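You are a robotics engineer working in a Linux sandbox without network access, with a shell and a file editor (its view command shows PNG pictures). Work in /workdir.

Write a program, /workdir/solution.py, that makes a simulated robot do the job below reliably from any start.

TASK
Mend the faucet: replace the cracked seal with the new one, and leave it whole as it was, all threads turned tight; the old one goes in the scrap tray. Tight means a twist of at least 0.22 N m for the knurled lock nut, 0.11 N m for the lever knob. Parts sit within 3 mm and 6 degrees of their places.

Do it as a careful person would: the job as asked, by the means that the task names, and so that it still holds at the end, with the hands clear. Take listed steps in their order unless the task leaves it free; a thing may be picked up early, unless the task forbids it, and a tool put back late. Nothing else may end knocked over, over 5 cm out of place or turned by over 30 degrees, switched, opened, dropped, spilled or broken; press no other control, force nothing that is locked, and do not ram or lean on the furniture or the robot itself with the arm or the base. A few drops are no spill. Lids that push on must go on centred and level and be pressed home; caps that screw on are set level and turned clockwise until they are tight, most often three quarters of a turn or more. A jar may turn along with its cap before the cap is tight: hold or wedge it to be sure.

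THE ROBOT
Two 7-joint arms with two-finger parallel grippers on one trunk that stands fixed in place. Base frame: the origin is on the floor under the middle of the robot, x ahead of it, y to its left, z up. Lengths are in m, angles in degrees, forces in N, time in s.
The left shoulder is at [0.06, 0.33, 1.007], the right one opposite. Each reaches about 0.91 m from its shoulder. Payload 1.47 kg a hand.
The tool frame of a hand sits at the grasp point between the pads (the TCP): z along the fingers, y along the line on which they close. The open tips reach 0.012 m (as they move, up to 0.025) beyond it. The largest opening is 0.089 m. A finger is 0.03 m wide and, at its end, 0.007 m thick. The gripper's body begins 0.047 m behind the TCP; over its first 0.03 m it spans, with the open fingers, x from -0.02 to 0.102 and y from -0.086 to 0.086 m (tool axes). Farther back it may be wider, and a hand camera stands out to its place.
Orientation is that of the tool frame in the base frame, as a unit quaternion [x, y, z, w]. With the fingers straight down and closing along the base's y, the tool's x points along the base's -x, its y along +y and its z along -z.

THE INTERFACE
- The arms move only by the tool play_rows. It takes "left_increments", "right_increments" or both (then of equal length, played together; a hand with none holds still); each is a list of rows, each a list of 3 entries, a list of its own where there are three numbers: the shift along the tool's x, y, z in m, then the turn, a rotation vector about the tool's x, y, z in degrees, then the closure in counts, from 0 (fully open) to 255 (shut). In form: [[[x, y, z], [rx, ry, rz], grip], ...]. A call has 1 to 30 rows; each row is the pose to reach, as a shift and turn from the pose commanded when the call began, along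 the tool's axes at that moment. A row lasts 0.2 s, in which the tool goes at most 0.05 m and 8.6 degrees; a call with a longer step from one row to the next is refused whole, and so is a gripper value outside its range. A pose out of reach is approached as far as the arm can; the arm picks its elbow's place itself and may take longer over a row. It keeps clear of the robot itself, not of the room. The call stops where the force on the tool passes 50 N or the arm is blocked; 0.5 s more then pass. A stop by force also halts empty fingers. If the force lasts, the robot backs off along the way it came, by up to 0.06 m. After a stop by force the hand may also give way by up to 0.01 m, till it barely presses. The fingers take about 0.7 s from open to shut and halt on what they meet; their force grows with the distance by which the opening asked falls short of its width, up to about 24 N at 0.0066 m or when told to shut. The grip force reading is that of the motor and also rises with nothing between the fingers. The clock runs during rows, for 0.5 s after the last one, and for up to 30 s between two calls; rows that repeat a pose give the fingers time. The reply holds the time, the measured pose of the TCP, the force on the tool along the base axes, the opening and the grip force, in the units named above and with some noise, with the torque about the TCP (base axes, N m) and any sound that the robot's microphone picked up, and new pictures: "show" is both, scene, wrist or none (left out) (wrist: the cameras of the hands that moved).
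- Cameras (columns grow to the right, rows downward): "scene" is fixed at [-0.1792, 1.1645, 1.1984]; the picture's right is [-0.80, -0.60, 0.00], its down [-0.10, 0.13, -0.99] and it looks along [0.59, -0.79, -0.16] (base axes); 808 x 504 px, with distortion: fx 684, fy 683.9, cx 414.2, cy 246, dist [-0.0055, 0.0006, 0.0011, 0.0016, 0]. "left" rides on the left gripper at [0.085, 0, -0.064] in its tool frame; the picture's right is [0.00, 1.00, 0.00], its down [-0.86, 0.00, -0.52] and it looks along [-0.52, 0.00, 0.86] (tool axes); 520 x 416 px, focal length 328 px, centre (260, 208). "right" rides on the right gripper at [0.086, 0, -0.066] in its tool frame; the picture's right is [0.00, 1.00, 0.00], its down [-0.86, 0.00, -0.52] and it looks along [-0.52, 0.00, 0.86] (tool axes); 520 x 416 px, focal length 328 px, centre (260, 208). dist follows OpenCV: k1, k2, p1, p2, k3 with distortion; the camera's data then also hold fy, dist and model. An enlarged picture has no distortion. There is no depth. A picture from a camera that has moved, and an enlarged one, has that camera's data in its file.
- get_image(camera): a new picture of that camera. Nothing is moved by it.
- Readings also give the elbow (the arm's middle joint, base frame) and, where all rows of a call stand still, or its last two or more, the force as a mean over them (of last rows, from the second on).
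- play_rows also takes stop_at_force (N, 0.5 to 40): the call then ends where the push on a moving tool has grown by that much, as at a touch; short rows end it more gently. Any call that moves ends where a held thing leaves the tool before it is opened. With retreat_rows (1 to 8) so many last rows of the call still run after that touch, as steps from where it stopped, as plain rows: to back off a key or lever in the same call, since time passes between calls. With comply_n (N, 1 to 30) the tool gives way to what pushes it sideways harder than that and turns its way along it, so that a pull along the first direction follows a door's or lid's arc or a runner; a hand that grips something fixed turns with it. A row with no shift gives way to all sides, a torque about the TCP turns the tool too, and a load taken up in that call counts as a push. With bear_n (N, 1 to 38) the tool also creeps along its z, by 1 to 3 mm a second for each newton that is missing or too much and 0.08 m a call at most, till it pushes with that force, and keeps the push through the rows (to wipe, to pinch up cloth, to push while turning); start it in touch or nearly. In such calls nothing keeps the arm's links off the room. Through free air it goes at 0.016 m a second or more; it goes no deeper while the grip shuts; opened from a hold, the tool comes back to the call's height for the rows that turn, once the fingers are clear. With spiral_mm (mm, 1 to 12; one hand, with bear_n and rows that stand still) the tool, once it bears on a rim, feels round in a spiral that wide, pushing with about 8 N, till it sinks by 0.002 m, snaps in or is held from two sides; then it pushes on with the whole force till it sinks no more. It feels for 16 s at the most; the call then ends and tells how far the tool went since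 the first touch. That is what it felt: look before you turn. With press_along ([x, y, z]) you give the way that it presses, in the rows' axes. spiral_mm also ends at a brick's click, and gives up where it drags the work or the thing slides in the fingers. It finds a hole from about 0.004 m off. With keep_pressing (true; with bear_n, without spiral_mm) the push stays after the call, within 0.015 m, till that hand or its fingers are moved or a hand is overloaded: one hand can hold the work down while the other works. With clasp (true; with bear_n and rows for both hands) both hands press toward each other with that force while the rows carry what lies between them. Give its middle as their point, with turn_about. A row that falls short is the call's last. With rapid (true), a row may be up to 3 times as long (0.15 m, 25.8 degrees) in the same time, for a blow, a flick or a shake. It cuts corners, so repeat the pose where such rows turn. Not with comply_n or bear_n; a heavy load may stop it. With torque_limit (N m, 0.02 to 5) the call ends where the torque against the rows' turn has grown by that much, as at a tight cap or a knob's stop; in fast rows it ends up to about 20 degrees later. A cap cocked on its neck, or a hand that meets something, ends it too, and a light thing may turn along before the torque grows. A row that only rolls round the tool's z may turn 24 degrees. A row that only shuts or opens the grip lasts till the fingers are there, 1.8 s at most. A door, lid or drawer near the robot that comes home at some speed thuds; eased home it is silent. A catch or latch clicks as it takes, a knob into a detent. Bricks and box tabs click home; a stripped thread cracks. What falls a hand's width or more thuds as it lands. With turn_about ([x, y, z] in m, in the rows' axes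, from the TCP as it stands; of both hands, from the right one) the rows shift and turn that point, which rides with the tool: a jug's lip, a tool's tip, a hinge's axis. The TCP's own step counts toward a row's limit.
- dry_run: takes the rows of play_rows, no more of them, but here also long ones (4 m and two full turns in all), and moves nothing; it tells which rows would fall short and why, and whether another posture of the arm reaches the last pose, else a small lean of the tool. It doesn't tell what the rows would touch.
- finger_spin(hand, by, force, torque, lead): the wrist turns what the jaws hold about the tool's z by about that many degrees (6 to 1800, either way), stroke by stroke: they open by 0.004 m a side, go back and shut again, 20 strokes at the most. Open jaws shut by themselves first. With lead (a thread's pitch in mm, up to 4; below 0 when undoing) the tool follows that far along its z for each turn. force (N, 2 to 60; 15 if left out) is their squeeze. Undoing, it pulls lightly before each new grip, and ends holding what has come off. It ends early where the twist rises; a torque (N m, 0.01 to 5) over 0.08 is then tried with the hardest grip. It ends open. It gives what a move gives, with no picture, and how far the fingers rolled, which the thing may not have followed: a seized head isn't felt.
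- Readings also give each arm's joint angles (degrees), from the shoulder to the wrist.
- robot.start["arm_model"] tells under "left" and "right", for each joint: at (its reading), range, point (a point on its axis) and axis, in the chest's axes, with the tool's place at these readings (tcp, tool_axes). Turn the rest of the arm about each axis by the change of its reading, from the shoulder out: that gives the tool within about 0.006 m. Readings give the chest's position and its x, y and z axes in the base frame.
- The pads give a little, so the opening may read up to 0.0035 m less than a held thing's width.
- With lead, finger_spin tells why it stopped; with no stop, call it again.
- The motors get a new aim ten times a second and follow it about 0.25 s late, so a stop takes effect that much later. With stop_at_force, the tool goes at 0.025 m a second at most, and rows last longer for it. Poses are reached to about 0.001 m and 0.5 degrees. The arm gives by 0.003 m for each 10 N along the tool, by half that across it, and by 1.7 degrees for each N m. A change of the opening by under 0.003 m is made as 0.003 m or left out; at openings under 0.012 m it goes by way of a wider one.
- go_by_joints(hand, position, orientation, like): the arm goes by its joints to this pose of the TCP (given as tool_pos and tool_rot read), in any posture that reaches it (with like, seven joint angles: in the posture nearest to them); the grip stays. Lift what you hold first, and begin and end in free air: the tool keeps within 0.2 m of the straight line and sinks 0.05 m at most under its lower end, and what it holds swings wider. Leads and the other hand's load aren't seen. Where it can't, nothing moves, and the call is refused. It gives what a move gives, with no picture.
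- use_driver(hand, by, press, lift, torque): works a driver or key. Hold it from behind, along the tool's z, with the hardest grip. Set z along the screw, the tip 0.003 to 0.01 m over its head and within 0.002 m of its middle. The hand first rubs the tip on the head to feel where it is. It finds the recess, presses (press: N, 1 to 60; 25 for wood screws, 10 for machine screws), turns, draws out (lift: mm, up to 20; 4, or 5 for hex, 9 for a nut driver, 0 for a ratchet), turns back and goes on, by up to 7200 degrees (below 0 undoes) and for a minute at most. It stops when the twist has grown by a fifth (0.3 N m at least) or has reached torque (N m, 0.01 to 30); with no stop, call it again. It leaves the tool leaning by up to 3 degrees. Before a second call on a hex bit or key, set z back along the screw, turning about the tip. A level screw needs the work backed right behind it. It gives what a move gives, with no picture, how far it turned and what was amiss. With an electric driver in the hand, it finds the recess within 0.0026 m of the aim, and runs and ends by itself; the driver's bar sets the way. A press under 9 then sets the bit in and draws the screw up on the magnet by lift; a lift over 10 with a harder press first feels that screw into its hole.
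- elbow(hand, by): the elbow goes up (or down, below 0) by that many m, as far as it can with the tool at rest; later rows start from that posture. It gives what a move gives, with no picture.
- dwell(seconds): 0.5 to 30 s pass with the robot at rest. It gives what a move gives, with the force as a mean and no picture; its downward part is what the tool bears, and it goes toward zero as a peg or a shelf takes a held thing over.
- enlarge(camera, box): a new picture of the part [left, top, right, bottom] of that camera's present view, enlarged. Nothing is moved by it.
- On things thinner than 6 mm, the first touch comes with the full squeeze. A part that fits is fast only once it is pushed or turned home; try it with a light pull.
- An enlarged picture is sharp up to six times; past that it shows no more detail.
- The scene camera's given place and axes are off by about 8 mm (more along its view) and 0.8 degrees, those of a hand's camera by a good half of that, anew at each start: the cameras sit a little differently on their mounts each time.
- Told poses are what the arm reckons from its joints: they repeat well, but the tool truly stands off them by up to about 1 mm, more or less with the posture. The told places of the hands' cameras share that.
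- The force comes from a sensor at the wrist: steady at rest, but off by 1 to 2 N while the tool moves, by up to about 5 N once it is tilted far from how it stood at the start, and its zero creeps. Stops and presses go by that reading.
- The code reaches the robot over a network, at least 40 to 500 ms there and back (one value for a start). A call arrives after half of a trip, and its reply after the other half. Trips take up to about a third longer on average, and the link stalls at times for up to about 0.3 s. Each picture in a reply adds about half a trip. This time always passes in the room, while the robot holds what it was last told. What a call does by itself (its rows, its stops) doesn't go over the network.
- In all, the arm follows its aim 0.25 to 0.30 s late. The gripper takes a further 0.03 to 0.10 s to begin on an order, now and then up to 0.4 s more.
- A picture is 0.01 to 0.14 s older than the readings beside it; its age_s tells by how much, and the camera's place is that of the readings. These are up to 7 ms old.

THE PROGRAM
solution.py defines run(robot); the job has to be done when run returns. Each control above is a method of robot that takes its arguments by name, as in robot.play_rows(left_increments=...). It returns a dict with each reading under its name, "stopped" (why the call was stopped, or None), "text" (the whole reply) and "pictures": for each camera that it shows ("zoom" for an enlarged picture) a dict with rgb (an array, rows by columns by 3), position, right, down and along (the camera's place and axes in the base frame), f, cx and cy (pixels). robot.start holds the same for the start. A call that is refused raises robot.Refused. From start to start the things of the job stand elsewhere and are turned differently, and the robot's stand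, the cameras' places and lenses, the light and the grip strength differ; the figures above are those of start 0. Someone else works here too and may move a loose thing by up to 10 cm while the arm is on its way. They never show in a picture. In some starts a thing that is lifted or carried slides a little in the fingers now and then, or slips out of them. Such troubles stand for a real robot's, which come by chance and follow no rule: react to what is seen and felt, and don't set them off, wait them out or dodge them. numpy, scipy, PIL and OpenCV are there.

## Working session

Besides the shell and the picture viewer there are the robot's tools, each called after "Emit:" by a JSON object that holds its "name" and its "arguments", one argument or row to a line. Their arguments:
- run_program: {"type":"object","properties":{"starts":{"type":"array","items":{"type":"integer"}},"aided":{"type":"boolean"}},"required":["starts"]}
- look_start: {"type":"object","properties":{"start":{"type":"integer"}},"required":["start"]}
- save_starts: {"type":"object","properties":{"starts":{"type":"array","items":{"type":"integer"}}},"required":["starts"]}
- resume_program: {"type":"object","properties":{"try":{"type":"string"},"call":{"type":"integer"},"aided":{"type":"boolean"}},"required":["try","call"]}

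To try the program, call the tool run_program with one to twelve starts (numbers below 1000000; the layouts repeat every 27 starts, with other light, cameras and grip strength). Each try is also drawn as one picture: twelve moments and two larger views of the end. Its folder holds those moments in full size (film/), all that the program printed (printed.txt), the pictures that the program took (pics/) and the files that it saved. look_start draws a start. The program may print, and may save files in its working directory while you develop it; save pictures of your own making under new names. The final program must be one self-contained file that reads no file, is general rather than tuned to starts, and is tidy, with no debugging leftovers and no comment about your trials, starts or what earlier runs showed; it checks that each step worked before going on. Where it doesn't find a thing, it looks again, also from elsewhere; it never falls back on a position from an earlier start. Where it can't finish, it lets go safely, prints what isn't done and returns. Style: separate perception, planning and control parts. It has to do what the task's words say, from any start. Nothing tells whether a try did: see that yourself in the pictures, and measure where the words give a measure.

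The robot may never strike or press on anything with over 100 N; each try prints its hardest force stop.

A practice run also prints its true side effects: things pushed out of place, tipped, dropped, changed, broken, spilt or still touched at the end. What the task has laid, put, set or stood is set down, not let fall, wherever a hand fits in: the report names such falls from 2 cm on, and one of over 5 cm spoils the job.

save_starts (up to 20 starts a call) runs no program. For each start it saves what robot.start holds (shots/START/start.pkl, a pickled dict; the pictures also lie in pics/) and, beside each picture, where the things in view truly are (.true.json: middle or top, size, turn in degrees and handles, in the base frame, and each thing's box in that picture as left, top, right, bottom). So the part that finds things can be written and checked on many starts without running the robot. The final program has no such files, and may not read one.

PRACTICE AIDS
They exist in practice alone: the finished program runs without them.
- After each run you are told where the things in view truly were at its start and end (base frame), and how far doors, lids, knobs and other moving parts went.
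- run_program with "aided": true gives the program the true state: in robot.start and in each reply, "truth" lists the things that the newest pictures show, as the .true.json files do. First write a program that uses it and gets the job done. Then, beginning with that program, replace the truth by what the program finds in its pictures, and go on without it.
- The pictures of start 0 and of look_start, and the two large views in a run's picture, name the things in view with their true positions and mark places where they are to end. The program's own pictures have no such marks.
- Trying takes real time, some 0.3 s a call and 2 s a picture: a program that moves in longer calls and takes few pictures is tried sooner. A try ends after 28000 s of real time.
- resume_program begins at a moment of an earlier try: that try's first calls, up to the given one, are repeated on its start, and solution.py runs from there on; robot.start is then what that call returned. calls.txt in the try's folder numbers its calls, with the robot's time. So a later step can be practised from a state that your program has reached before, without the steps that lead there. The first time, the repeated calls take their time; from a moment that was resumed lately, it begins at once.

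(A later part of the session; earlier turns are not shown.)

```bash
cd /workdir/dev; cat src/f_job.py
```

```text
# =============================================================================
# Skills: surveying the bench, and handling the things on it
# =============================================================================

LEAST_SQUEEZE = 0.6  # jaws that rest with less hold nothing


def need(value, complaint):
    if value is None:
        raise Failure(complaint)
    return value


def room_for(part):
    """The radius of what an enlarged picture has to show around a lying part."""
    return 0.075 if part.handle else 0.05


class Survey:
    """Finds the faucet, calibrates the working hand's camera on it, and maps the bench."""

    def __init__(self, robot):
        self.robot = robot
        self.arms = [Arm(robot, side) for side in ("left", "right")]

    def slab(self):
        """Where the speckled slab is, from where it shows in several pictures."""
        sightings, first = [], [arm.pose for arm in self.arms]
        views = [arm.camera.view(self.robot.start["pictures"][arm.side], arm.width) for arm in self.arms]
        for shift in ((0.06, 0.1, 0), (0.1, -0.1, 0), (0.12, 0, -0.06), None):
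            sightings += [(view.pose.origin, view.ray(pixel)) for view in views
                          if (pixel := slab_pixel(view)) is not None]
            for i, one in enumerate(sightings):
                for other in sightings[:i]:
                    point, miss = meeting_point(*np.array([one, other]).transpose(1, 0, 2))
                    if one[1] @ other[1] < 0.985 and miss < 0.02 and 0.2 < (point - one[0]) @ one[1] < 1.2:
                        return point
            if shift is not None:
                for arm, pose in zip(self.arms, first):
                    arm.slide_to(pose.origin + shift)
                views = [arm.look() for arm in self.arms]
        raise Failure("the faucet is not to be seen")

    def run(self):
        """Returns the arm that is to do the work, the other one, and the bench."""
        slab = self.slab()
        arm, idle = sorted(self.arms, key=lambda one: span(one.chain.shoulder, slab))
        glimpse = idle.look()
        idle.swing_to(idle.chain.waiting_pose())
        outward = arm.chain.outward(slab)
        arm.swing_to(arm.camera.tool_for(slab, 0.45, outward, 31))
        overview = arm.look()
        slab = overview.on_level(need(slab_pixel(overview), "the faucet's slab is not to be seen from above"), slab[2])
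        dot = self.calibrate(arm, slab + UP * (DOT_LEVEL - SLAB_TOP), outward)
        foot = dot - UP * DOT_LEVEL
        idle.camera.wood = table_tint(glimpse, foot)
        return arm, idle, self.map(arm, Bench(foot, TableMap(foot)), outward)

    def calibrate(self, arm, dot, outward):
        """Looks at the knob's red dot from all sides and touches it. Returns where it is."""
        sightings = []
        for aside, tilt in (((0, 0.08, 0), 31), ((-0.02, -0.08, 0), 22), ((-0.06, 0, 0), 40), ((0.02, 0, 0), 31)):
            if len(sightings) < 2:
                arm.move(arm.camera.tool_for(dot + turn("z", outward) @ aside, 0.25, outward, tilt))
                view = arm.look_at(dot, 0.06)
                if (pixel := sight_dot(view, dot, 0.05)) is not None:
                    sightings.append((view, pixel))
        if len(sightings) < 2:
            raise Failure("the knob's red dot is not to be seen")
        dot, miss = meeting_point(np.array([view.pose.origin for view, _ in sightings]),
                                  np.array([view.ray(pixel) for view, pixel in sightings]))
        if miss > 0.004:
            raise Failure("the views of the knob do not agree")
        for angle, height in ((-130, 0.04), (-45, 0.015), (45, 0.04), (130, 0.015), (90, 0.04), (0, 0.02), (-90, 0.04)):
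            if len(sightings) < 6:
                arm.move(tool_pose(dot + UP * max(height, 0.04), outward + angle))
                arm.move(tool_pose(dot + UP * height, outward + angle))
                view = arm.look_at(dot, 0.025)
                if (pixel := sight_dot(view, dot, 0.018)) is not None:
                    sightings.append((view, pixel))
                arm.rise_to(dot[2] + 0.04)
        if len(sightings) < 5:
            raise Failure("the knob's red dot is not to be seen from near")
        dot, _ = calibrate(arm.camera, sightings, dot)
        arm.move(tool_pose(dot + UP * 0.04, outward))
        arm.jaws(0)
        if not arm.feel_along(-UP * 0.028, 2, 0.001):
            raise Failure("the knob is not felt where it is seen")
        top = arm.pose.origin[2] - tip_reach(0)
        arm.rise_to(top + 0.042)
        arm.jaws(FULL_OPENING)
        dot, misfit = calibrate(arm.camera, sightings, dot, top + 0.0003)
        if misfit > 2:
            raise Failure("the hand's camera cannot be calibrated")
        return dot

    def map(self, arm, bench, outward):
        foot = bench.foot
        arm.move(arm.camera.tool_for(foot, 0.46, outward, 31))
        view = arm.look()
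        view.wood = arm.camera.wood = table_tint(view, foot)
        faucet = fit_yaw(view, FAUCET, Pose(foot), 180)
        spout = fit_yaw(view, TUBE, bench.on_post(SPOUT.seat), 180)
        lever = fit_yaw(view, HANDLE, bench.on_post(LEVER.seat, faucet.pose.yaw), 8)
        trace('yaws', faucet.pose.yaw, faucet.score, spout.pose.yaw, spout.score, lever.pose.yaw, lever.score, view.wood)
        if min(faucet.score, spout.score, lever.score) < 0.15:
            raise Failure("it cannot be made out how the faucet is turned")
        bench.yaw, bench.spout_yaw, bench.lever_yaw = faucet.pose.yaw, spout.pose.yaw, lever.pose.yaw
        bench.peg = faucet.pose.to_world(PEG_FROM_FAUCET)
        bench.places = {part: bench.seat(part) for part in (KNOB, LEVER, DOME, NUT, GLIDE, SPOUT)}
        planner, views = Planner(arm.chain, arm.camera, bench), [view]
        for angle in (-110, 120):
            pose = planner.viewpoint(foot + 0.15 * heading(outward + angle), 0.46)
            if pose is not None:
                arm.move(pose)
                views.append(arm.look())
        for view in views:
            bench.table.add(view)
            bench.tray = bench.tray or find_tray(view, foot[2])
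        seal = best_of(fit_lying(view, NEW_SEAL, Pose(view.on_level(view.centre, foot[2])), 0.24, bench.table.surrounds)
                       for view in views)
        trace('new seal', seal.pose, seal.score)
        if seal.score > 0.25:
            bench.places[NEW_SEAL] = seal.pose
        return bench


class Hand:
    """Finds, takes, carries and sets down things on the bench with one arm."""

    def __init__(self, arm, bench):
        self.arm, self.bench = arm, bench
        self.planner = Planner(arm.chain, arm.camera, bench)
        self.hold = None
        self.left_at = Pose(bench.foot)  # where the last part has left the jaws
        self.blocked = []  # the grasps that have failed since the last good one
        self.other, self.waiting = None, False

    def go(self, goal):
        """Goes to the goal, once the other hand has made way."""
        if not self.other.waiting:
            self.other.travel(self.other.arm.chain.waiting_pose())
        self.waiting, self.other.waiting = False, True
        self.travel(goal)

    def travel(self, goal):
        """Goes to the goal over the things on the bench."""
        opening = self.hold.width if self.hold else max(self.arm.width, 0.03)
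        route = self.planner.route(self.arm.aim, goal, opening, self.hold)
        for pose in need(route, "there is no free way for the hand"):
            self.arm.lift_elbow()
            self.arm.move(pose, step=0.03 if self.hold else 0.045)
        trace('at', self.arm.pose.origin, tool_angles(self.arm.pose.axes).round(1), self.arm.joints)

    # ---- searching

    def _sweep(self, near, distance):
        """Points of the table with pictures of them: first where a thing was, then all around the faucet."""
        foot = self.bench.foot
        ring = [foot + 0.2 * heading(self.arm.chain.outward(foot) + angle) for angle in (-110, 180, 110, -55, 55, 0)]
        for point in [at_height(near, foot[2]), *sorted(ring, key=lambda spot: span(spot, near))]:
            if pose := self.planner.viewpoint(point, distance):
                self.go(pose)
                yield point, self.arm.look()

    def _pick_out(self, part, view, point):
        """Looks for the part in the picture, upright or fallen. Notes its place and returns it as it lies, or None."""
        bench = self.bench
        taken = [pose.origin for pose in bench.places.values()] + [bench.foot]

        def possible(spot):
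            on_slab = np.all(np.abs(upright(bench.foot, bench.yaw).to_local(spot)[:2]) < (0.075, 0.055))
            return on_slab == (spot[2] > bench.foot[2] + SLAB_TOP / 2) and span(spot, bench.foot) < 0.38 \
                and all(span(spot, other) > 0.025 for other in taken)

        def candidates():
            for guess, reach in [(Pose(point), 0.16)] * 2 + [(bench.on_post(SLAB_TOP), 0.07)]:
                if rough := find_lying(view, part, guess, reach, possible, least=0.18):
                    yield rough
            yield from map(Pose, bench.table.changes(view, lambda points: bench.covers(points, view.pose.origin)))

        arm, far, room = self.arm, self.arm.aim, room_for(part) + 0.01
        for rough in candidates():
            form, fit = recognise(arm.look_at(rough.origin, room), part, rough, 0.018, possible)
            if fit.score > 0.24 and (near := self.planner.viewpoint(fit.pose.origin, 0.19, slanted=True)):
                self.go(near)
                form, fit = recognise(arm.look_at(fit.pose.origin, room), part, fit.pose, 0.008, possible)
                if fit.score > 0.3:
                    bench.places[form] = fit.pose
                    return form
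                self.go(far)
            taken.append(rough.origin)
        return None

    def find(self, part, near):
        """Searches the bench for a part, and rights it if it has fallen over. Notes and returns its place, or None."""
        places = self.bench.places
        for _ in range(8):
            for form in (part, *FALLEN.get(part, ())):
                places.pop(form, None)
            self.arm.jaws(FULL_OPENING)
            sightings = (self._pick_out(part, view, point) for point, view in self._sweep(near, 0.33))
            form = next(filter(None, sightings), None)
            if form in (part, None):
                return places.get(part)
            near = places[form].origin
            if self.take(form):
                if self.is_plain():
                    self.tip_over()
                self.set_down()
                near = self.left_at.origin
                places.pop(form, None)
        raise Failure(f"the {part.name} cannot be set upright")

    def find_tray(self):
        bench = self.bench
        for _, view in self._sweep(bench.tray.origin if bench.tray else bench.foot, 0.36):
            if tray := find_tray(view, bench.foot[2]):
                bench.tray = tray
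                return tray
        raise Failure("the scrap tray is not to be found")

    # ---- holding

    def measure(self, reach=0.004, swing=5, shape=None, cost=0.04):
        """How the held part sits in the jaws now."""
        part, pose = self.hold.part, self.hold.pose
        middle = (self.arm.pose * pose).to_world([0, 0, part.shape.height * 0.6])
        view = self.arm.look_at(middle, max(part.shape.radius, 0.02) + reach + 0.006)
        shape = shape or (seal_shape(self.arm.width) if part.rubber else part.shape)
        pivot = np.zeros(3) if part is SPOUT else None
        fit = fit_held(view, shape, pose, reach, swing, cost, pivot, [(POST, Pose(self.bench.foot))])
        trace('held', part.name, fit.pose.origin, 'change', (pose.inverse() * fit.pose).origin * 1000, Rotation.from_matrix((pose.inverse() * fit.pose).axes).as_rotvec(degrees=True).round(1), fit.score, 'world', self.arm.pose * fit.pose)
        return fit

    def close_on(self, part, pose):
        """Shuts the jaws on the part at that pose. Returns whether they hold it."""
        arm = self.arm
        soft = part.rubber and not self.bench.is_at_post(pose.origin)
        arm.jaws(SOFT_GRIP if soft else 0)
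        trace('grip', part.name, arm.width, arm.squeeze, arm.force)
        if not (arm.squeeze > LEAST_SQUEEZE if soft else -0.004 < arm.width - part.width < 0.0035):
            return False
        if not part.sides:
            pose = upright(pose.origin, tool_angles(arm.pose.axes)[0])
        self.hold, arm.lost_at = Hold(part, arm.pose.inverse() * pose, arm.width), None
        self.bench.places.pop(part, None)
        return True

    def release(self, opening=None):
        """Opens the jaws, and notes where the part has left them."""
        self.left_at = ((self.has_dropped() and self.arm.lost_at) or self.arm.pose) * self.hold.pose
        self.arm.jaws(opening or self.hold.part.width + 0.012)
        self.hold = None

    def has_dropped(self):
        return self.arm.width < self.hold.width - 0.008 or self.arm.squeeze < LEAST_SQUEEZE

    def is_plain(self):
        """Whether the part is held from straight above, and from its plain side."""
        return np.abs(tool_angles(self.hold.pose.axes.T)).max() < 4

    def is_steady(self):
        """Whether the held part still sits as it did when it was taken."""
        if self.has_dropped():
            return False
        before, now = self.hold.seen, self.measure()
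        change = before.pose.inverse() * now.pose
        loose = 3 if self.hold.part.rubber else 1
        return now.score > max(0.15, 0.5 * before.score) and np.linalg.norm(change.origin) < 0.0016 * loose \
            and change.lean < 3.5 * loose

    # ---- taking and setting down

    def opening_for(self, part):
        return part.width + 0.013 + 2 * self.arm.camera.error

    def _hover(self, part):
        """Goes over the lying part, following it if it has been moved. Returns the tool pose in which to grip it."""
        arm, places, opening = self.arm, self.bench.places, self.opening_for(part)
        near = self.left_at.origin
        for _ in range(6):
            pose = places.get(part) or need(self.find(part, near), f"the {part.name} is not to be found")
            grasp = self.planner.grasp(part, pose, opening, self.blocked)
            if grasp is None:
                near = self.other.pass_over(part)
                continue
            arm.jaws(opening + 0.01)
            self.go(grasp.shifted(UP * 0.06))
            seen = find_lying(arm.look_at(pose.origin + UP * 0.005, room_for(part)), part, pose, 0.018)
            if seen is None:
                near = places.pop(part).origin
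                continue
            places[part], turned = seen, wrap(seen.yaw - pose.yaw) * bool(part.sides)
            if span(seen.origin, pose.origin) < 0.006 and abs(turned) < 6:
                yaw, tilt, _ = tool_angles(grasp.axes)
                return grip_pose(part, seen.origin, yaw + turned, tilt)
        raise Failure(f"the {part.name} does not stay where it is seen")
< truncated lines 299-709 >
...         self.hand.go((seat * SPOUT_HELD.inverse()).shifted(UP * rise))
            fit = fit_shape(arm.look_at(bench.peg + UP * 0.05, 0.055), PEG, upright(bench.peg, bench.yaw),
                            level_slides(0.02), contrast=0.06)
            trace('peg', fit.pose, fit.score)
            if fit.score > 0.2:
                bench.peg = fit.pose.origin
                self.move_spout(bench.seat(SPOUT), upright(bench.peg + UP * PEG_FOOT, seat.yaw))
                return
        raise Failure("the peg is not to be seen")

    def return_spout(self):
        seat = self.bench.on_post(SPOUT.seat, self.bench.spout_yaw + DRAG)
        self.hand.go((seat * SPOUT_HELD.inverse()).shifted(UP * 0.095))
        self.move_spout(self.bench.places[SPOUT], upright(self.sight_post() + UP * SPOUT.seat, seat.yaw))
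        self.settle_top_seal()

    def spout_error(self):
        """By how much the spout is turned from how it was found."""
        bench = self.bench
        self.stand_back()
        fit = fit_yaw(self.arm.look(), TUBE, bench.seat(SPOUT), 40)
        trace('spout yaw', fit.pose.yaw, fit.score)
        if fit.score < 0.2:
            raise Failure("the spout is not to be seen")
        return wrap(fit.pose.yaw - bench.spout_yaw)

    def swivel_spout(self, wanted):
        """Swivels the loose spout until it is turned by `wanted` from how it was found."""
        arm, bench = self.arm, self.bench
        held = tool_pose(tube_point(0.11), 180, 22).inverse()
        for _ in range(3):
            error = self.spout_error()
            if abs(error - wanted) < 0.7:
                return
            angles = np.linspace(error, wanted + 0.3 * np.sign(wanted - error), 3 + int(abs(error - wanted)))
            grasps = [bench.on_post(SPOUT.seat, bench.spout_yaw + angle) * held.inverse() for angle in angles]
            arm.jaws(0.045)
            self.hand.go(grasps[0].shifted(UP * 0.04))
            if not arm.feel(grasps[0], 5, 0.004):
                arm.jaws(0)
                arm.play(grasps[1:], stop_at_force=8)
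            arm.jaws(0.045)
            arm.rise_to(arm.aim.origin[2] + 0.07)

    # ---- the seals

    def steep_approach(self, yaw):
        """Brings the steeply tilted, open hand over the post. Returns where the post stands for it."""
        above = grip_pose(OLD_SEAL, self.bench.foot + UP * 0.2, yaw, STEEP).shifted(UP * 0.03)
        self.hand.go(tool_pose(above.origin, yaw, 30))
        self.arm.move(above)
        self.arm.move(above.shifted(-UP * 0.07))
        return self.sight_post()

    def cock_on_shoulder(self, push):
        """Lets the held ring, which is around the thread, hang aslant on the post's shoulder."""
        arm = self.arm
        arm.feel_along(push * 0.007, 2.5, 0.001)
        trace('side', arm.pose.origin, arm.stop_reason[:20])
        arm.feel_along(-UP * 0.012, 2, 0.001)
        trace('shoulder', arm.pose.origin, arm.stop_reason[:20])
        self.hand.release(0.062)

    def lift_old_seal(self, yaw):
        """Lifts the cracked seal off the post, with a new grip on the way. Returns whether the jaws got hold of it."""
        arm, hand, forward = self.arm, self.hand, heading(yaw)
        arm.jaws(0.062)
        foot = self.steep_approach(yaw)
        seat = Pose(foot + UP * OLD_SEAL.seat)
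        grasp = grip_pose(OLD_SEAL, seat.origin, yaw, STEEP, lift=-0.002)
        arm.move(grasp.shifted(UP * 0.02))
        arm.feel(grasp, 4, 0.002)
        trace('at old seal', (arm.pose.origin - grasp.origin) * 1000, arm.joints)
        if hand.close_on(OLD_SEAL, seat):
            arm.feel_along(UP * 0.081, 10, 0.005)
            self.cock_on_shoulder(-forward)
        else:
            arm.jaws(0.062)
        cocked, axes = foot - 0.0015 * forward + UP * (SHOULDER - 0.003), tool_axes(yaw, 42)
        arm.feel(Pose(cocked - axes @ [0.003, 0, 0.003], axes), 8, 0.004)
        if not hand.close_on(OLD_SEAL, Pose(cocked)):
            arm.jaws(0.062)
            self.leave_post(yaw)
            return False
        arm.feel_along(0.002 * forward + UP * 0.012, 10, 0.002)
        arm.move(arm.aim.shifted(UP * 0.1), step=0.015)
        trace('old seal up', arm.width)
        hand.hold = Hold(OLD_SEAL, Pose([0.003, 0, 0.016], tool_axes(0, 25).T), max(arm.width, 0.02))
        return True

    def scrap_old_seal(self):
        """Brings the cracked seal to the tray: by way of the table and the other hand, if the tray is too far off."""
        bench, scrapper = self.bench, self.hand
        yaw = need(self.planner.steep_yaw(), "the hand cannot get at the cracked seal")
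        self.hand.find_tray()
        for _ in range(7):
            hand = scrapper if OLD_SEAL in bench.places else self.hand
            held = hand.take(OLD_SEAL) if OLD_SEAL in bench.places else self.lift_old_seal(yaw)
            try:
                laid = held and hand.lay_in_tray()
            except OutOfReach:
                laid, scrapper = False, hand.other
                if hand.set_down(scrapper):
                    continue
            floor = bench.tray.shifted(UP * TRAY_FLOOR)
            if laid and find_lying(hand.arm.look_at(floor.origin, 0.07), OLD_SEAL, floor, 0.028):
                return
            pose = hand.find(OLD_SEAL, hand.left_at.origin if held else bench.foot)
            if bench.is_in_tray(pose.origin) if pose else laid:
                return
        raise Failure("the cracked seal cannot be brought to the scrap tray")

    def leave_post(self, yaw):
        """Takes the steeply tilted hand up and away from the post."""
        self.arm.rise_to(self.clear + 0.03)
        self.arm.move(tool_pose(self.arm.aim.origin + UP * 0.01, yaw, 30))

    def hang_new_seal(self, yaw):
        """Fetches the new seal and hangs it on the post's shoulder, where it can be gripped from the side."""
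        if self.hand.fetch(NEW_SEAL, upright(at_height(self.bench.foot, self.clear + 0.004), yaw)):
            self.arm.feel(self.hand.hold.tool_at(self.bench.on_post(SHOULDER + 0.004, yaw)), 3, 0.004)
            trace('new seal at thread', self.arm.pose.origin, self.arm.width, self.arm.stop_reason[:20])
            self.cock_on_shoulder(heading(yaw))
        else:
            self.steep_approach(yaw)

    def lower_new_seal(self, foot, yaw):
        """Takes the seal where it hangs, if it does, and carries it down the post."""
        arm, hand = self.arm, self.hand
        seat = Pose(foot + UP * NEW_SEAL.seat)
        seated = grip_pose(NEW_SEAL, seat.origin, yaw, STEEP, lift=-0.001)
        entry = seated.shifted(UP * (SHOULDER + 0.004 - NEW_SEAL.seat))
        middle, axes = seated.to_local(seat.origin + UP * 0.0045), tool_axes(yaw, 48)
        arm.feel(Pose(foot + 0.0015 * heading(yaw) + UP * (SHOULDER - 0.003) - axes @ middle, axes), 8, 0.004)
        if not hand.close_on(NEW_SEAL, seat):
            arm.jaws(0.062)
            arm.move(entry.shifted(UP * 0.012))
            return
        arm.feel_along(UP * 0.006, 5, 0.002)
        arm.feel(entry, 6, 0.002)
        arm.rest()
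        free = arm.force
        for offset in search_pattern(0.0008, 1):
            arm.feel(entry.shifted(offset), 4, 0.001)
            arm.feel(entry.shifted(offset - UP * 0.016), 9, 0.001)
            trace('new seal in', offset * 1000, (arm.pose.origin - entry.origin) * 1000, arm.force - free)
            if arm.pose.origin[2] < entry.origin[2] - 0.012:
                break
            arm.rise_to(entry.origin[2])
        for _ in range(5):
            arm.play([arm.aim.shifted(0.0003 * (arm.force - free) * [1, 1, 0])] * 2)
            arm.feel_along(UP * (seated.origin[2] - arm.aim.origin[2]), 7, 0.003)
            trace('new seal down', (arm.pose.origin - seated.origin) * 1000, arm.force - free)
            if arm.pose.origin[2] < seated.origin[2] + 0.005:
                break
        hand.release(0.062)
        arm.rise_to(arm.aim.origin[2] + 0.017)

    def press_seal_home(self, foot, yaw):
        """Presses on the seal from above with half open jaws. Returns how far over its seat it is felt."""
        arm = self.arm
        on_top = grip_pose(NEW_SEAL, foot + UP * NEW_SEAL.seat, yaw, STEEP, lift=NEW_SEAL.shape.height)
        arm.move(Pose(at_height(on_top.origin, arm.aim.origin[2]), on_top.axes))
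        arm.jaws(0.044)
        arm.feel(on_top.shifted(-UP * 0.012), 10, 0.003)
        height = arm.pose.origin[2] - on_top.origin[2]
        trace('pressed', height * 1000, arm.force, arm.stop_reason[:20])
        arm.rise_to(arm.pose.origin[2] + 0.006)
        arm.jaws(0.062)
        return height

    def fit_new_seal(self):
        yaw = need(self.planner.steep_yaw(), "the hand cannot get at the seal's seat")
        self.arm.jaws(0.062)
        foot, height = self.steep_approach(yaw), -np.inf
        for _ in range(5):
            if height < 0:
                self.leave_post(yaw)
                self.hang_new_seal(yaw)
            self.lower_new_seal(foot, yaw)
            height = self.press_seal_home(foot, yaw)
            if abs(height) < 0.004:
                self.leave_post(yaw)
                return
        raise Failure("the new seal does not go down to its seat")

    # ---- building up

    def lower_onto_post(self, part, yaw, rest):
        """Lowers the held part until it is `rest` over its seat, feeling round where it catches."""
        arm, hand = self.arm, self.hand
        seat = self.bench.seat(part).origin
        for offset in search_pattern(0.0007):
            goal = hand.hold.tool_at(upright(seat + offset, yaw))
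            arm.move(Pose(at_height(goal.origin, arm.aim.origin[2]), goal.axes))
            arm.feel(goal.shifted(-UP * 0.003), 4, 0.0025)
            if rest + 0.002 < arm.pose.origin[2] - goal.origin[2] < part.catch - 0.002:
                arm.feel_along(-UP * (arm.pose.origin[2] - goal.origin[2] + 0.002), 10, 0.002)
            height = arm.pose.origin[2] - goal.origin[2]
            trace('lowered', part.name, offset * 1000, height * 1000, arm.force)
            if hand.has_dropped():
                return False
            if height < rest + 0.002:
                return True
            arm.rise_to(arm.aim.origin[2] + 0.003)
        return False

    def start_thread(self, part):
        """Turns the held part half a turn under a light push. Returns whether its thread has then taken."""
        self.arm.roll(170, -part.pitch / 2 - 0.001)
        trace('started', self.arm.force, self.arm.torque)
        return not self.comes_free()

    def bears_twist(self, part):
        """Whether the part holds out against well over its twist; the pads may first slide to its flats."""
        arm, hand, seat = self.arm, self.hand, self.bench.seat(part)
        arm.move(grip_pose(part, seat.origin, self.outward + 30))
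        arm.rest()
        zero, twists = arm.torque[2], [0.0]
        if not hand.close_on(part, seat):
            arm.jaws(part.width + 0.013)
            return False
        while len(twists) < 55 and twists[-1] < 1.4 * part.twist:
            arm.roll(0.6)
            moving = arm.torque[2]
            arm.rest()
            twists.append(min(moving, arm.torque[2]) - zero)
        trace('twists', np.round(twists, 2))
        hand.release()
        return twists[-1] >= 1.4 * part.twist

    def screw_down(self, part, height):
        """Screws on the part, which is `height` over its seat. Returns whether it gets tight."""
        arm, seat, tight = self.arm, self.bench.seat(part), False
        for _ in range(8):
            arm.jaws(part.width + 0.013)
            arm.roll(wrap(tool_angles(arm.aim.axes)[0] - self.outward) - 30, step=20, free=True)
            arm.move(grip_pose(part, seat.origin + UP * height, self.outward + 30))
            if tight and self.bears_twist(part):
                return True
            rolled = arm.spin(720, part.pitch, 1.4 * part.twist)
            height, tight = max(0.0, height - rolled / 360 * part.pitch), bool(arm.stop_reason)
            trace('spin', rolled, height * 1000, arm.pose.origin, arm.joints[6], arm.stop_reason)
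            if "on nothing" in arm.stop_reason:
                break
        return False

    def fasten(self, part, yaw, height):
        """Screws down the part if it has a thread. Returns whether it is then in place."""
        if part.pitch and not self.screw_down(part, height):
            return False
        self.bench.places[part] = self.bench.seat(part)
        return not self.stands_proud(part, yaw if part is LEVER else self.outward)

    def put_back(self, part):
        arm, hand, bench = self.arm, self.hand, self.bench
        yaw = bench.lever_yaw if part is LEVER else self.outward + 30 * bool(part.pitch)
        for _ in range(5):
            near = bench.foot
            if hand.fetch(part, upright(at_height(bench.foot, self.clear), yaw)):
                if self.lower_onto_post(part, yaw, TURNS * part.pitch) and (not part.pitch or self.start_thread(part)):
                    hand.release()
                    if self.fasten(part, yaw, (TURNS - 0.5) * part.pitch):
                        return
                else:
                    arm.rise_to(self.clear + 0.03)
                    hand.set_down()
                    near = hand.left_at.origin
            self.lay_aside(part, near)
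        raise Failure(f"the {part.name} does not go on")

    def reach_for_nut(self, yaw):
        self.arm.jaws(NUT.width + 0.013)
        self.over_post(yaw)
        self.arm.feel(grip_pose(NUT, self.bench.seat(NUT).origin, yaw), 8, 0.004)

    def lock_spout(self):
        """Puts back the lock nut so that it locks the spout turned as it was found."""
        self.swivel_spout(DRAG)
        self.put_back(NUT)
        for _ in range(2):
            if abs(self.spout_error()) < 1.6:
                return
            self.reach_for_nut(self.outward - 90)
            if not self.hand.close_on(NUT, self.bench.seat(NUT)):
                raise Failure("the lock nut cannot be gripped")
            self.arm.roll(-180, NUT.pitch / 2)
            self.hand.release()
            self.over_post()
            self.swivel_spout(DRAG / 2)
            self.reach_for_nut(self.outward)
            if not self.fasten(NUT, self.outward, NUT.pitch / 2):
                raise Failure("the lock nut does not get tight")


def run(robot):
    repair, steps = None, [("all of the repair",)]
    try:
        repair = Repair(*Survey(robot).run())
        steps = repair.steps()
        while steps:
            _, step, *arguments = steps[0]
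            trace('=====', steps[0][0])
            step(*arguments)
            steps.pop(0)
        print("The faucet is mended.")
    except (Failure, robot.Refused) as trouble:
        print(f"Stopped: {trouble}. Not done: " + "; ".join(step[0] for step in steps) + ".")
        for hand in (repair.hand, repair.hand.other) if repair else ():
            with suppress(Failure, robot.Refused):
                hand.let_go()
```

```bash
cd /workdir/dev; sed -n 297,712p src/f_job.py
```

```text
                return grip_pose(part, seen.origin, yaw + turned, tilt)
        raise Failure(f"the {part.name} does not stay where it is seen")

    def take(self, part):
        """Takes a lying part and lifts it a little. Returns whether the jaws have got it."""
        arm, opening = self.arm, self.opening_for(part)
        grasp = self._hover(part)
        arm.jaws(opening)
        arm.move(grasp.shifted(UP * (part.shape.height + 0.003)))
        open_tips, down = tip_reach(opening), -grasp.axes[2, 2]
        touching = grasp.origin[2] - part.grab - (tip_reach(part.width) - open_tips) * down
        touched = arm.feel(Pose(at_height(grasp.origin, touching - 0.004), grasp.axes), 2.5)
        error = arm.pose.origin[2] - touching if touched else 0.0
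        trace('table touch', error * 1000, touched)
        if error < 0.003:
            growth = (tip_reach(SOFT_GRIP if part.rubber else part.width) - open_tips) * down
            arm.move(Pose(at_height(grasp.origin, touching + error + growth + part.grab), grasp.axes))
            if self.close_on(part, self.bench.places[part].shifted(UP * error)):
                self.hold.pose.origin[1] = 0.0
                self.hold.seen, self.blocked = self.measure(), []
                arm.rise_to(arm.aim.origin[2] + 0.05)
                return True
        self.blocked.append(grasp)
        arm.jaws(opening)
        arm.rise_to(grasp.origin[2] + 0.06)
        return False

    def _over_free_place(self, taker):
        """Carries the held part over a bare place of the table. Returns the tool pose that sets it there."""
        bench, hold, tried = self.bench, self.hold, []
        while len(tried) < 6 and (place := self.planner.parking(hold, taker.arm.chain, tried)):
            tried.append(place.origin)
            self.go(hold.tool_at(place).shifted(UP * 0.075))
            view = self.arm.look()
            bench.table.revise(view, place.origin, 0.045, [(LOAD, (view.tool * hold.pose).shifted(-UP * 0.006))])
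            trace('park', hold.part.name, place, bench.table.room_at(place.origin))
            free = bench.table.room_at(place.origin) > hold.part.shape.radius + 0.006
            if free or hold.part.handle or self.has_dropped():
                return hold.tool_at(place)
        raise Failure(f"there is no free place for the {hold.part.name}")

    def set_down(self, taker=None):
        """Sets the held part on the bare table, for this hand or the `taker`. Returns whether it is then seen there."""
        arm, bench, part = self.arm, self.bench, self.hold.part
        goal = None if self.has_dropped() else self._over_free_place(taker or self)
        if not self.has_dropped():
            arm.move(goal.shifted(UP * 0.032))
        if self.has_dropped():
            self.release()
            trace('dropped', part.name, self.left_at)
            return False
        arm.feel(goal.shifted(-UP * 0.03), 2.5, 0.003)
        trace('down', (arm.pose.origin - goal.origin) * 1000)
        self.release(part.width + 0.016)
        arm.rise_to(bench.foot[2] + 0.085)
        guess = upright(at_height(self.left_at.origin, bench.foot[2]), self.left_at.yaw)
        if pose := find_lying(arm.look_at(guess.origin, room_for(part) + 0.01), part, guess, 0.028):
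            bench.places[part] = pose
        return pose is not None

    def pass_over(self, part):
        """Brings a lying part to where the other hand can get at it. Returns where to look for it."""
        pose = self.bench.places[part]
        need(self.planner.grasp(part, pose, self.opening_for(part)), f"the {part.name} cannot be got at")
        if not self.take(part):
            return pose.origin
        self.set_down(self.other)
        return self.left_at.origin

    def lay_in_tray(self):
        """Lays the held seal in the scrap tray. Returns whether it has stayed in the jaws until then."""
        arm, bench, unmoved = self.arm, self.bench, False
        for _ in range(5):
            if self.has_dropped():
                break
            if (goal := self.planner.over_tray(self.hold)) is None:
                raise OutOfReach("the scrap tray is out of reach")
            self.go(goal.shifted(UP * 0.13))
            if unmoved or shows_tray(arm.look(), bench.tray):
                arm.move(goal.shifted(UP * 0.04))
                arm.feel(goal.shifted(-UP * 0.012), 2, 0.003)
                trace('in tray', (arm.pose.origin - goal.origin) * 1000, arm.width, arm.joints)
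                break
            before = bench.tray
            unmoved = span(self.find_tray().origin, before.origin) < 0.005 + arm.camera.error
        else:
            raise Failure("the scrap tray does not stay where it is seen")
        laid = not self.has_dropped()
        self.release(0.056)
        arm.rise_to(arm.aim.origin[2] + 0.08)
        return laid

    def tip_over(self):
        """Turns the held, fallen part toward upright, so that it settles on its next face when it is set down."""
        arm, hold, part = self.arm, self.hold, self.hold.part
        if part.hook:
            begin, end = need(self.planner.peg_sweep(hold), f"there is no room to turn the {part.name} over")
            self.go(begin.shifted(UP * 0.06))
            arm.feel(begin, 5, 0.004)
            arm.feel(end, 30, 0.003)
            trace('swept', (arm.pose.origin - end.origin) * 1000, arm.width, arm.stop_reason[:30], arm.joints)
            arm.rise_to(arm.aim.origin[2] + 0.06)
        axes, middle = tool_axes(0, TIPPING_TILT), hold.pose.to_world([0, 0, part.shape.height / 2])
        hold.pose = Pose(middle - axes[2] * (part.shape.radius + 0.004), axes.T @ turn("z", 180 * (part.handle < 0)))

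    def fetch(self, part, over_post):
        """Brings a lying part, held upright and steady, to the pose `over_post`. False: it has fallen at the post."""
        for _ in range(8):
            if not self.take(part):
                continue
            if self.is_plain() and self.is_steady():
                self.go(self.hold.tool_at(over_post))
                if self.is_steady():
                    return True
            if not self.set_down() and self.bench.is_at_post(self.left_at.origin):
                return False
        raise Failure(f"the {part.name} cannot be brought to the faucet")

    def let_go(self):
        """Lowers what the jaws hold until something bears it, opens them and goes up."""
        arm = self.arm
        if self.hold and not self.has_dropped():
            arm.feel(Pose(at_height(arm.aim.origin, self.bench.foot[2]), arm.aim.axes), 3, 0.005)
        arm.jaws(min(arm.width + 0.016, FULL_OPENING))
        arm.feel_along(UP * max(0.02, self.bench.foot[2] + 0.3 - arm.aim.origin[2]), 10, 0.005)


# =============================================================================
# The job
# =============================================================================

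TURNS = 6  # of both threads
DRAG = 1.1  # how far the lock nut takes the spout along as it gets tight


def search_pattern(step, rings=2):
    """Level offsets: none, then rings of growing size."""
    return [np.zeros(3)] + [ring * step * heading(angle) for ring in range(1, rings + 1)
                            for angle in (0, 180, 90, 270, 45, 225, 135, 315)[:4 * ring]]


class Repair:
    """The steps of the repair."""

    def __init__(self, arm, idle_arm, bench):
        self.arm, self.bench = arm, bench
        self.hand, helper = Hand(arm, bench), Hand(idle_arm, bench)
        self.hand.other, helper.other, helper.waiting = helper, self.hand, True
        self.planner = self.hand.planner
        self.outward = arm.chain.outward(bench.foot)
        self.clear = bench.foot[2] + POST_TOP + 0.012

    def steps(self):
        """The name, the method and the arguments of each step."""
        steps = [(f"take off the {part.name}", self.lay_aside, part, self.bench.foot)
                 for part in (KNOB, LEVER, DOME, NUT, GLIDE)]
        steps += [("set the spout and its top seal on the peg", self.park_spout),
                  ("put the cracked seal in the scrap tray", self.scrap_old_seal),
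                  ("fit the new seal", self.fit_new_seal),
                  ("put back the spout and its top seal", self.return_spout),
                  ("put back the glide ring", self.put_back, GLIDE),
                  ("put back the knurled lock nut", self.lock_spout)]
        steps += [(f"put back the {part.name}", self.put_back, part) for part in (DOME, LEVER, KNOB)]
        return steps + [("take the hand clear", self.stand_back)]

    # ---- looking at the faucet

    def sight_post(self):
        """Where the bare post stands for the hand in its present posture."""
        foot = self.bench.foot
        fit = fit_shape(self.arm.look_at(foot + UP * 0.17, 0.035), POST, Pose(foot), level_slides(0.003))
        trace('post', (fit.pose.origin - foot) * 1000, fit.score)
        return fit.pose.origin if fit.score > 0.15 else foot

    def over_post(self, yaw=None):
        """Takes the empty hand up over the post."""
        self.arm.rise_to(self.clear + 0.035)
        self.hand.go(tool_pose(at_height(self.bench.foot, self.clear + 0.04), self.outward if yaw is None else yaw))

    def height_on_post(self, part, yaw):
        """How far over its seat the part is seen from over the post, or None."""
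        self.over_post(yaw)
        seat = self.bench.seat(part)
        view = self.arm.look_at(seat.origin + UP * (part.shape.height + 0.006), 0.04)
        bodies = [(POST, Pose(self.bench.foot))] * (part is not KNOB)
        fit = fit_shape(view, part.shape, seat.shifted(UP * 0.009), [slide(UP * 0.012), *level_slides(0.001)], bodies,
                        costs=[0, 0.03, 0.03], accept=lambda pose: has_colour(view, part, pose, bodies))
        trace('on post', part.name, (fit.pose.origin - seat.origin) * 1000, fit.score, getattr(view, 'colour', None))
        return fit.pose.origin[2] - seat.origin[2] if fit.score > 0.25 else None

    def stands_proud(self, part, yaw):
        """Whether the part is seen to sit too high on the post, from this side or else from another."""
        for side in (yaw, self.outward + 50, self.outward - 50):
            if (height := self.height_on_post(part, side)) is not None:
                return height > 0.003
        return False

    def stand_back(self):
        self.hand.go(self.arm.camera.tool_for(self.bench.foot, 0.42, self.outward, 31))

    # ---- taking apart

    def lever_side(self):
        """The hand's yaw for the lever: along its handle, whichever way the wrist does better."""
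        yaw = self.bench.lever_yaw
        return yaw if abs(wrap(yaw - self.outward)) < 135 else yaw + 180

    def comes_free(self):
        """Whether a light pull lifts the held part."""
        before = self.arm.pose.origin[2]
        stopped = self.arm.feel_along(UP * 0.005, 6, 0.001)
        trace('pull', stopped, (self.arm.pose.origin[2] - before) * 1000, self.arm.force)
        return self.hand.has_dropped() or (not stopped and self.arm.pose.origin[2] > before + 0.002)

    def unscrew(self, part):
        """Undoes the part stroke by stroke until a light pull lifts it. Returns whether the jaws got hold of it."""
        arm, seat = self.arm, self.bench.seat(part)
        for stroke in range(26):
            pose = seat.shifted(UP * min(stroke, 14) * part.pitch / 2)
            if stroke:
                arm.roll(180, step=20, free=True)
                arm.move(grip_pose(part, pose.origin, self.outward - 90))
            if not self.hand.close_on(part, pose):
                return False
            arm.roll(-180, part.pitch / 2)
            if self.comes_free():
                trace('free after', stroke + 1)
                return True
            self.hand.release(part.width + 0.013)
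        raise Failure(f"the {part.name} does not come off its thread")

    def lift_off(self, part):
        """Lifts the part off the post, if it is there. Returns whether the jaws got hold of it."""
        arm, hand, seat = self.arm, self.hand, self.bench.seat(part)
        yaw = self.lever_side() if part is LEVER else self.outward - 90 * bool(part.pitch)
        arm.jaws(part.width + 0.024)
        self.over_post(yaw)
        arm.feel(grip_pose(part, seat.origin, yaw), 8, 0.005)
        for _ in range(3):
            if not (self.unscrew(part) if part.pitch else hand.close_on(part, seat)):
                arm.jaws(part.width + 0.024)
                self.over_post(yaw)
                return False
            rise = self.clear - (arm.aim * hand.hold.pose).origin[2]
            if not arm.feel_along(UP * rise, 10, 0.005) or hand.has_dropped():
                return True
            hand.release()
            arm.feel(grip_pose(part, seat.origin, yaw), 8, 0.005)
        raise Failure(f"the {part.name} does not come off")

    def lay_aside(self, part, near):
        """Brings the part to a bare place of the table: from the post, or from where it has fallen near that point."""
        hand, bench = self.hand, self.bench
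        for _ in range(6):
            held = bench.is_at_post(near) and self.lift_off(part)
            if not held and (pose := hand.find(part, near)):
                if pose.origin[2] < bench.foot[2] + 0.01 and not bench.is_in_tray(pose.origin):
                    return
                held = hand.take(part)
            if held and hand.set_down():
                return
            if not held and part not in bench.places and bench.is_at_post(near):
                break
            near = hand.left_at.origin if held else bench.foot
        raise Failure(f"the {part.name} has been lost")

    # ---- the spout

    def grip_spout(self, guess):
        """Takes the spout by its tube where it stands on the post or the peg."""
        arm, hand = self.arm, self.hand
        bodies = [(POST, Pose(self.bench.foot))]
        for _ in range(3):
            arm.jaws(0.045)
            hand.go((guess * SPOUT_HELD.inverse()).shifted(UP * 0.07))
            fit = fit_yaw(arm.look(), TUBE, guess, 25, bodies)
            trace('spout', fit.pose, fit.score)
            if fit.score < 0.2:
                raise Failure("the spout is not to be seen where it was left")
            guess = fit.pose
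            grasp = guess * SPOUT_HELD.inverse()
            arm.move(grasp.shifted(UP * 0.04))
            if not arm.feel(grasp, 5, 0.004) and hand.close_on(SPOUT, guess):
                hand.hold.pose = SPOUT_HELD
                return
        raise Failure("the spout cannot be gripped")

    def remeasure_spout(self):
        """Updates how the spout sits in the jaws, where it swings at the lightest knock. Returns its pose."""
        hand = self.hand
        if hand.has_dropped():
            raise Slipped("the spout has slipped out of the fingers")
        last = self.arm.pose * hand.hold.pose
        shape, cost = (FREE_SPOUT, 0.02) if last.origin[2] > self.top_over(last) + 0.008 else (SPOUT.shape, 0.06)
        fit = hand.measure(0.006, 7, shape, cost)
        if fit.score < 0.42:
            fit = best_of((fit, hand.measure(0.03, 15, shape, 0.06)))
        if fit.score < 0.2:
            raise Failure("it cannot be made out how the spout sits in the fingers")
        hand.hold.pose = fit.pose
        return self.arm.pose * fit.pose

    def top_over(self, seat):
        """The height at which the post or the peg ends."""
        return self.bench.foot[2] + (POST_TOP if self.bench.is_at_post(seat.origin) else PEG_TOP)

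    def lift_spout(self, seat):
        """Draws the held spout off the post or the peg."""
        arm, hand, top = self.arm, self.hand, self.top_over(seat)
        for _ in range(5):
            pose = self.remeasure_spout()
            if pose.origin[2] > top + 0.008:
                return
            level = upright(pose.origin, pose.yaw)
            if pose.lean > 2.5:
                arm.feel(hand.hold.tool_at(level), 6, 0.002)
            arm.feel_along(UP * (top + 0.016 - pose.origin[2]), 12, 0.004)
        raise Failure("the spout does not come off")

    def enter_spout(self, seat):
        """Carries the held spout over the post or the peg, and lowers it until its bore is on the close fit there."""
        arm, hand = self.arm, self.hand
        entry = self.bench.foot[2] + (SHOULDER - 0.001 if self.bench.is_at_post(seat.origin) else PEG_TOP - 0.002)
        leaning = seat.nudged(swivel(0.5 * np.cross(heading(seat.yaw), UP)))

        def tool_for(z, offset):
            return hand.hold.tool_at(Pose(at_height(seat.origin + turn("z", seat.yaw) @ offset, z), leaning.axes))

        hand.go(hand.hold.tool_at(Pose(at_height(seat.origin, self.top_over(seat) + 0.02), seat.axes)))
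        for offset in search_pattern(0.0007) * 2:
            z = self.remeasure_spout().origin[2]
            if z > entry + 0.008:
                arm.move(tool_for(z + 0.002, offset))
                arm.feel(tool_for(entry + 0.004, offset), 3, 0.004)
                if self.remeasure_spout().origin[2] > entry + 0.008:
                    continue
            arm.move(tool_for(entry + 0.003, offset))
            arm.feel(tool_for(entry - 0.012, offset), 3.5, 0.001)
            z = (arm.pose * hand.hold.pose).origin[2]
            trace('enter spout', z - entry, offset * 1000, arm.force)
            if z < entry - 0.006 or hand.has_dropped():
                return
            arm.rise_to(arm.aim.origin[2] + entry + 0.004 - z)
        raise Failure("the spout does not go on")

    def seat_spout(self, seat):
        """Pushes the entered spout down; where it sticks, eases the side load and lifts its tube a little."""
        arm, hand = self.arm, self.hand
        arm.rest()
        free = arm.force
        for _ in range(6):
            hub = arm.aim * hand.hold.pose
            arm.feel_along(UP * (seat.origin[2] - 0.002 - hub.origin[2]), 7, 0.0025)
            hub = arm.pose * hand.hold.pose
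            trace('seat spout', hub.origin[2] - seat.origin[2], arm.force - free)
            if hub.origin[2] < seat.origin[2] + 0.002 or hand.has_dropped():
                return
            ease = 0.00025 * (arm.force - free) * [1, 1, 0] + UP * 0.001
            tube_up = swivel(0.7 * np.cross(heading(seat.yaw), UP), hub.to_world([0, 0, 0.02]) - arm.aim.origin)
            arm.play([arm.aim.nudged(tube_up).shifted(ease)] * 2)

    def spout_height(self, seat):
        """How far over its seat the spout with its top seal is seen from over its tube, or None."""
        above = seat * SPOUT_HELD.inverse()
        self.hand.go(Pose(at_height(above.origin, max(above.origin[2] + 0.07, self.arm.aim.origin[2])), above.axes))
        view = self.arm.look_at(seat.origin + UP * 0.075, 0.06)
        bodies = [(POST, Pose(self.bench.foot))]
        fit = fit_shape(view, SPOUT.shape, seat.shifted(UP * 0.034), [slide(UP * 0.038), *level_slides(0.001)], bodies,
                        accept=lambda pose: has_colour(view, SPOUT, pose, bodies))
        trace('spout height', (fit.pose.origin - seat.origin) * 1000, fit.score)
        return fit.pose.origin[2] - seat.origin[2] if fit.score > 0.2 else None

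    def settle_top_seal(self):
        """Where the top seal has caught on the post's shoulder, centres it from two sides so that it slides down."""
        arm, bench = self.arm, self.bench
        for side in (45, -45, 45, -45):
            yaw = self.outward + wrap(bench.spout_yaw + side - self.outward, 180)
            height = self.height_on_post(TOP_SEAL, yaw)
            if height is not None and height < 0.004:
                return
            arm.jaws(0.066)
            arm.feel(grip_pose(GLIDE, bench.seat(GLIDE).origin, yaw), 4, 0.005)
            arm.jaws(0)
            arm.jaws(0.066)
        self.over_post()

    def move_spout(self, source, target):
        """Moves the spout from one seat to the other; it is taken again where it slides back or sticks."""
        arm, hand, bench = self.arm, self.hand, self.bench
        seat, height = source, 0.0
        for _ in range(7):
            self.grip_spout(seat.shifted(UP * height))
            with suppress(Slipped):
                if seat is source:
                    self.lift_spout(source)
                    self.enter_spout(target)
                self.seat_spout(target)
            hand.release(0.045)
            seat = bench.places[SPOUT] = min(source, target, key=lambda one: span(one.origin, hand.left_at.origin))
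            arm.rise_to(arm.aim.origin[2] + 0.05)
            height = self.spout_height(seat)
            if (height is None or height > 0.004) and bench.is_at_post(seat.origin):
                self.settle_top_seal()
                height = self.spout_height(seat)
            if need(height, "the spout with its top seal is not to be seen") < 0.004 and seat is target:
                return
        raise Failure("the spout does not go down to its seat")

    def park_spout(self):
        arm, bench = self.arm, self.bench
        seat = need(self.planner.peg_pose(), "the spout cannot be set on its peg")
        for rise in (0.07, 0.12, 0.17):
            self.hand.go((seat * SPOUT_HELD.inverse()).shifted(UP * rise))
            fit = fit_shape(arm.look_at(bench.peg + UP * 0.05, 0.055), PEG, upright(bench.peg, bench.yaw),
                            level_slides(0.02), contrast=0.06)
            trace('peg', fit.pose, fit.score)
```

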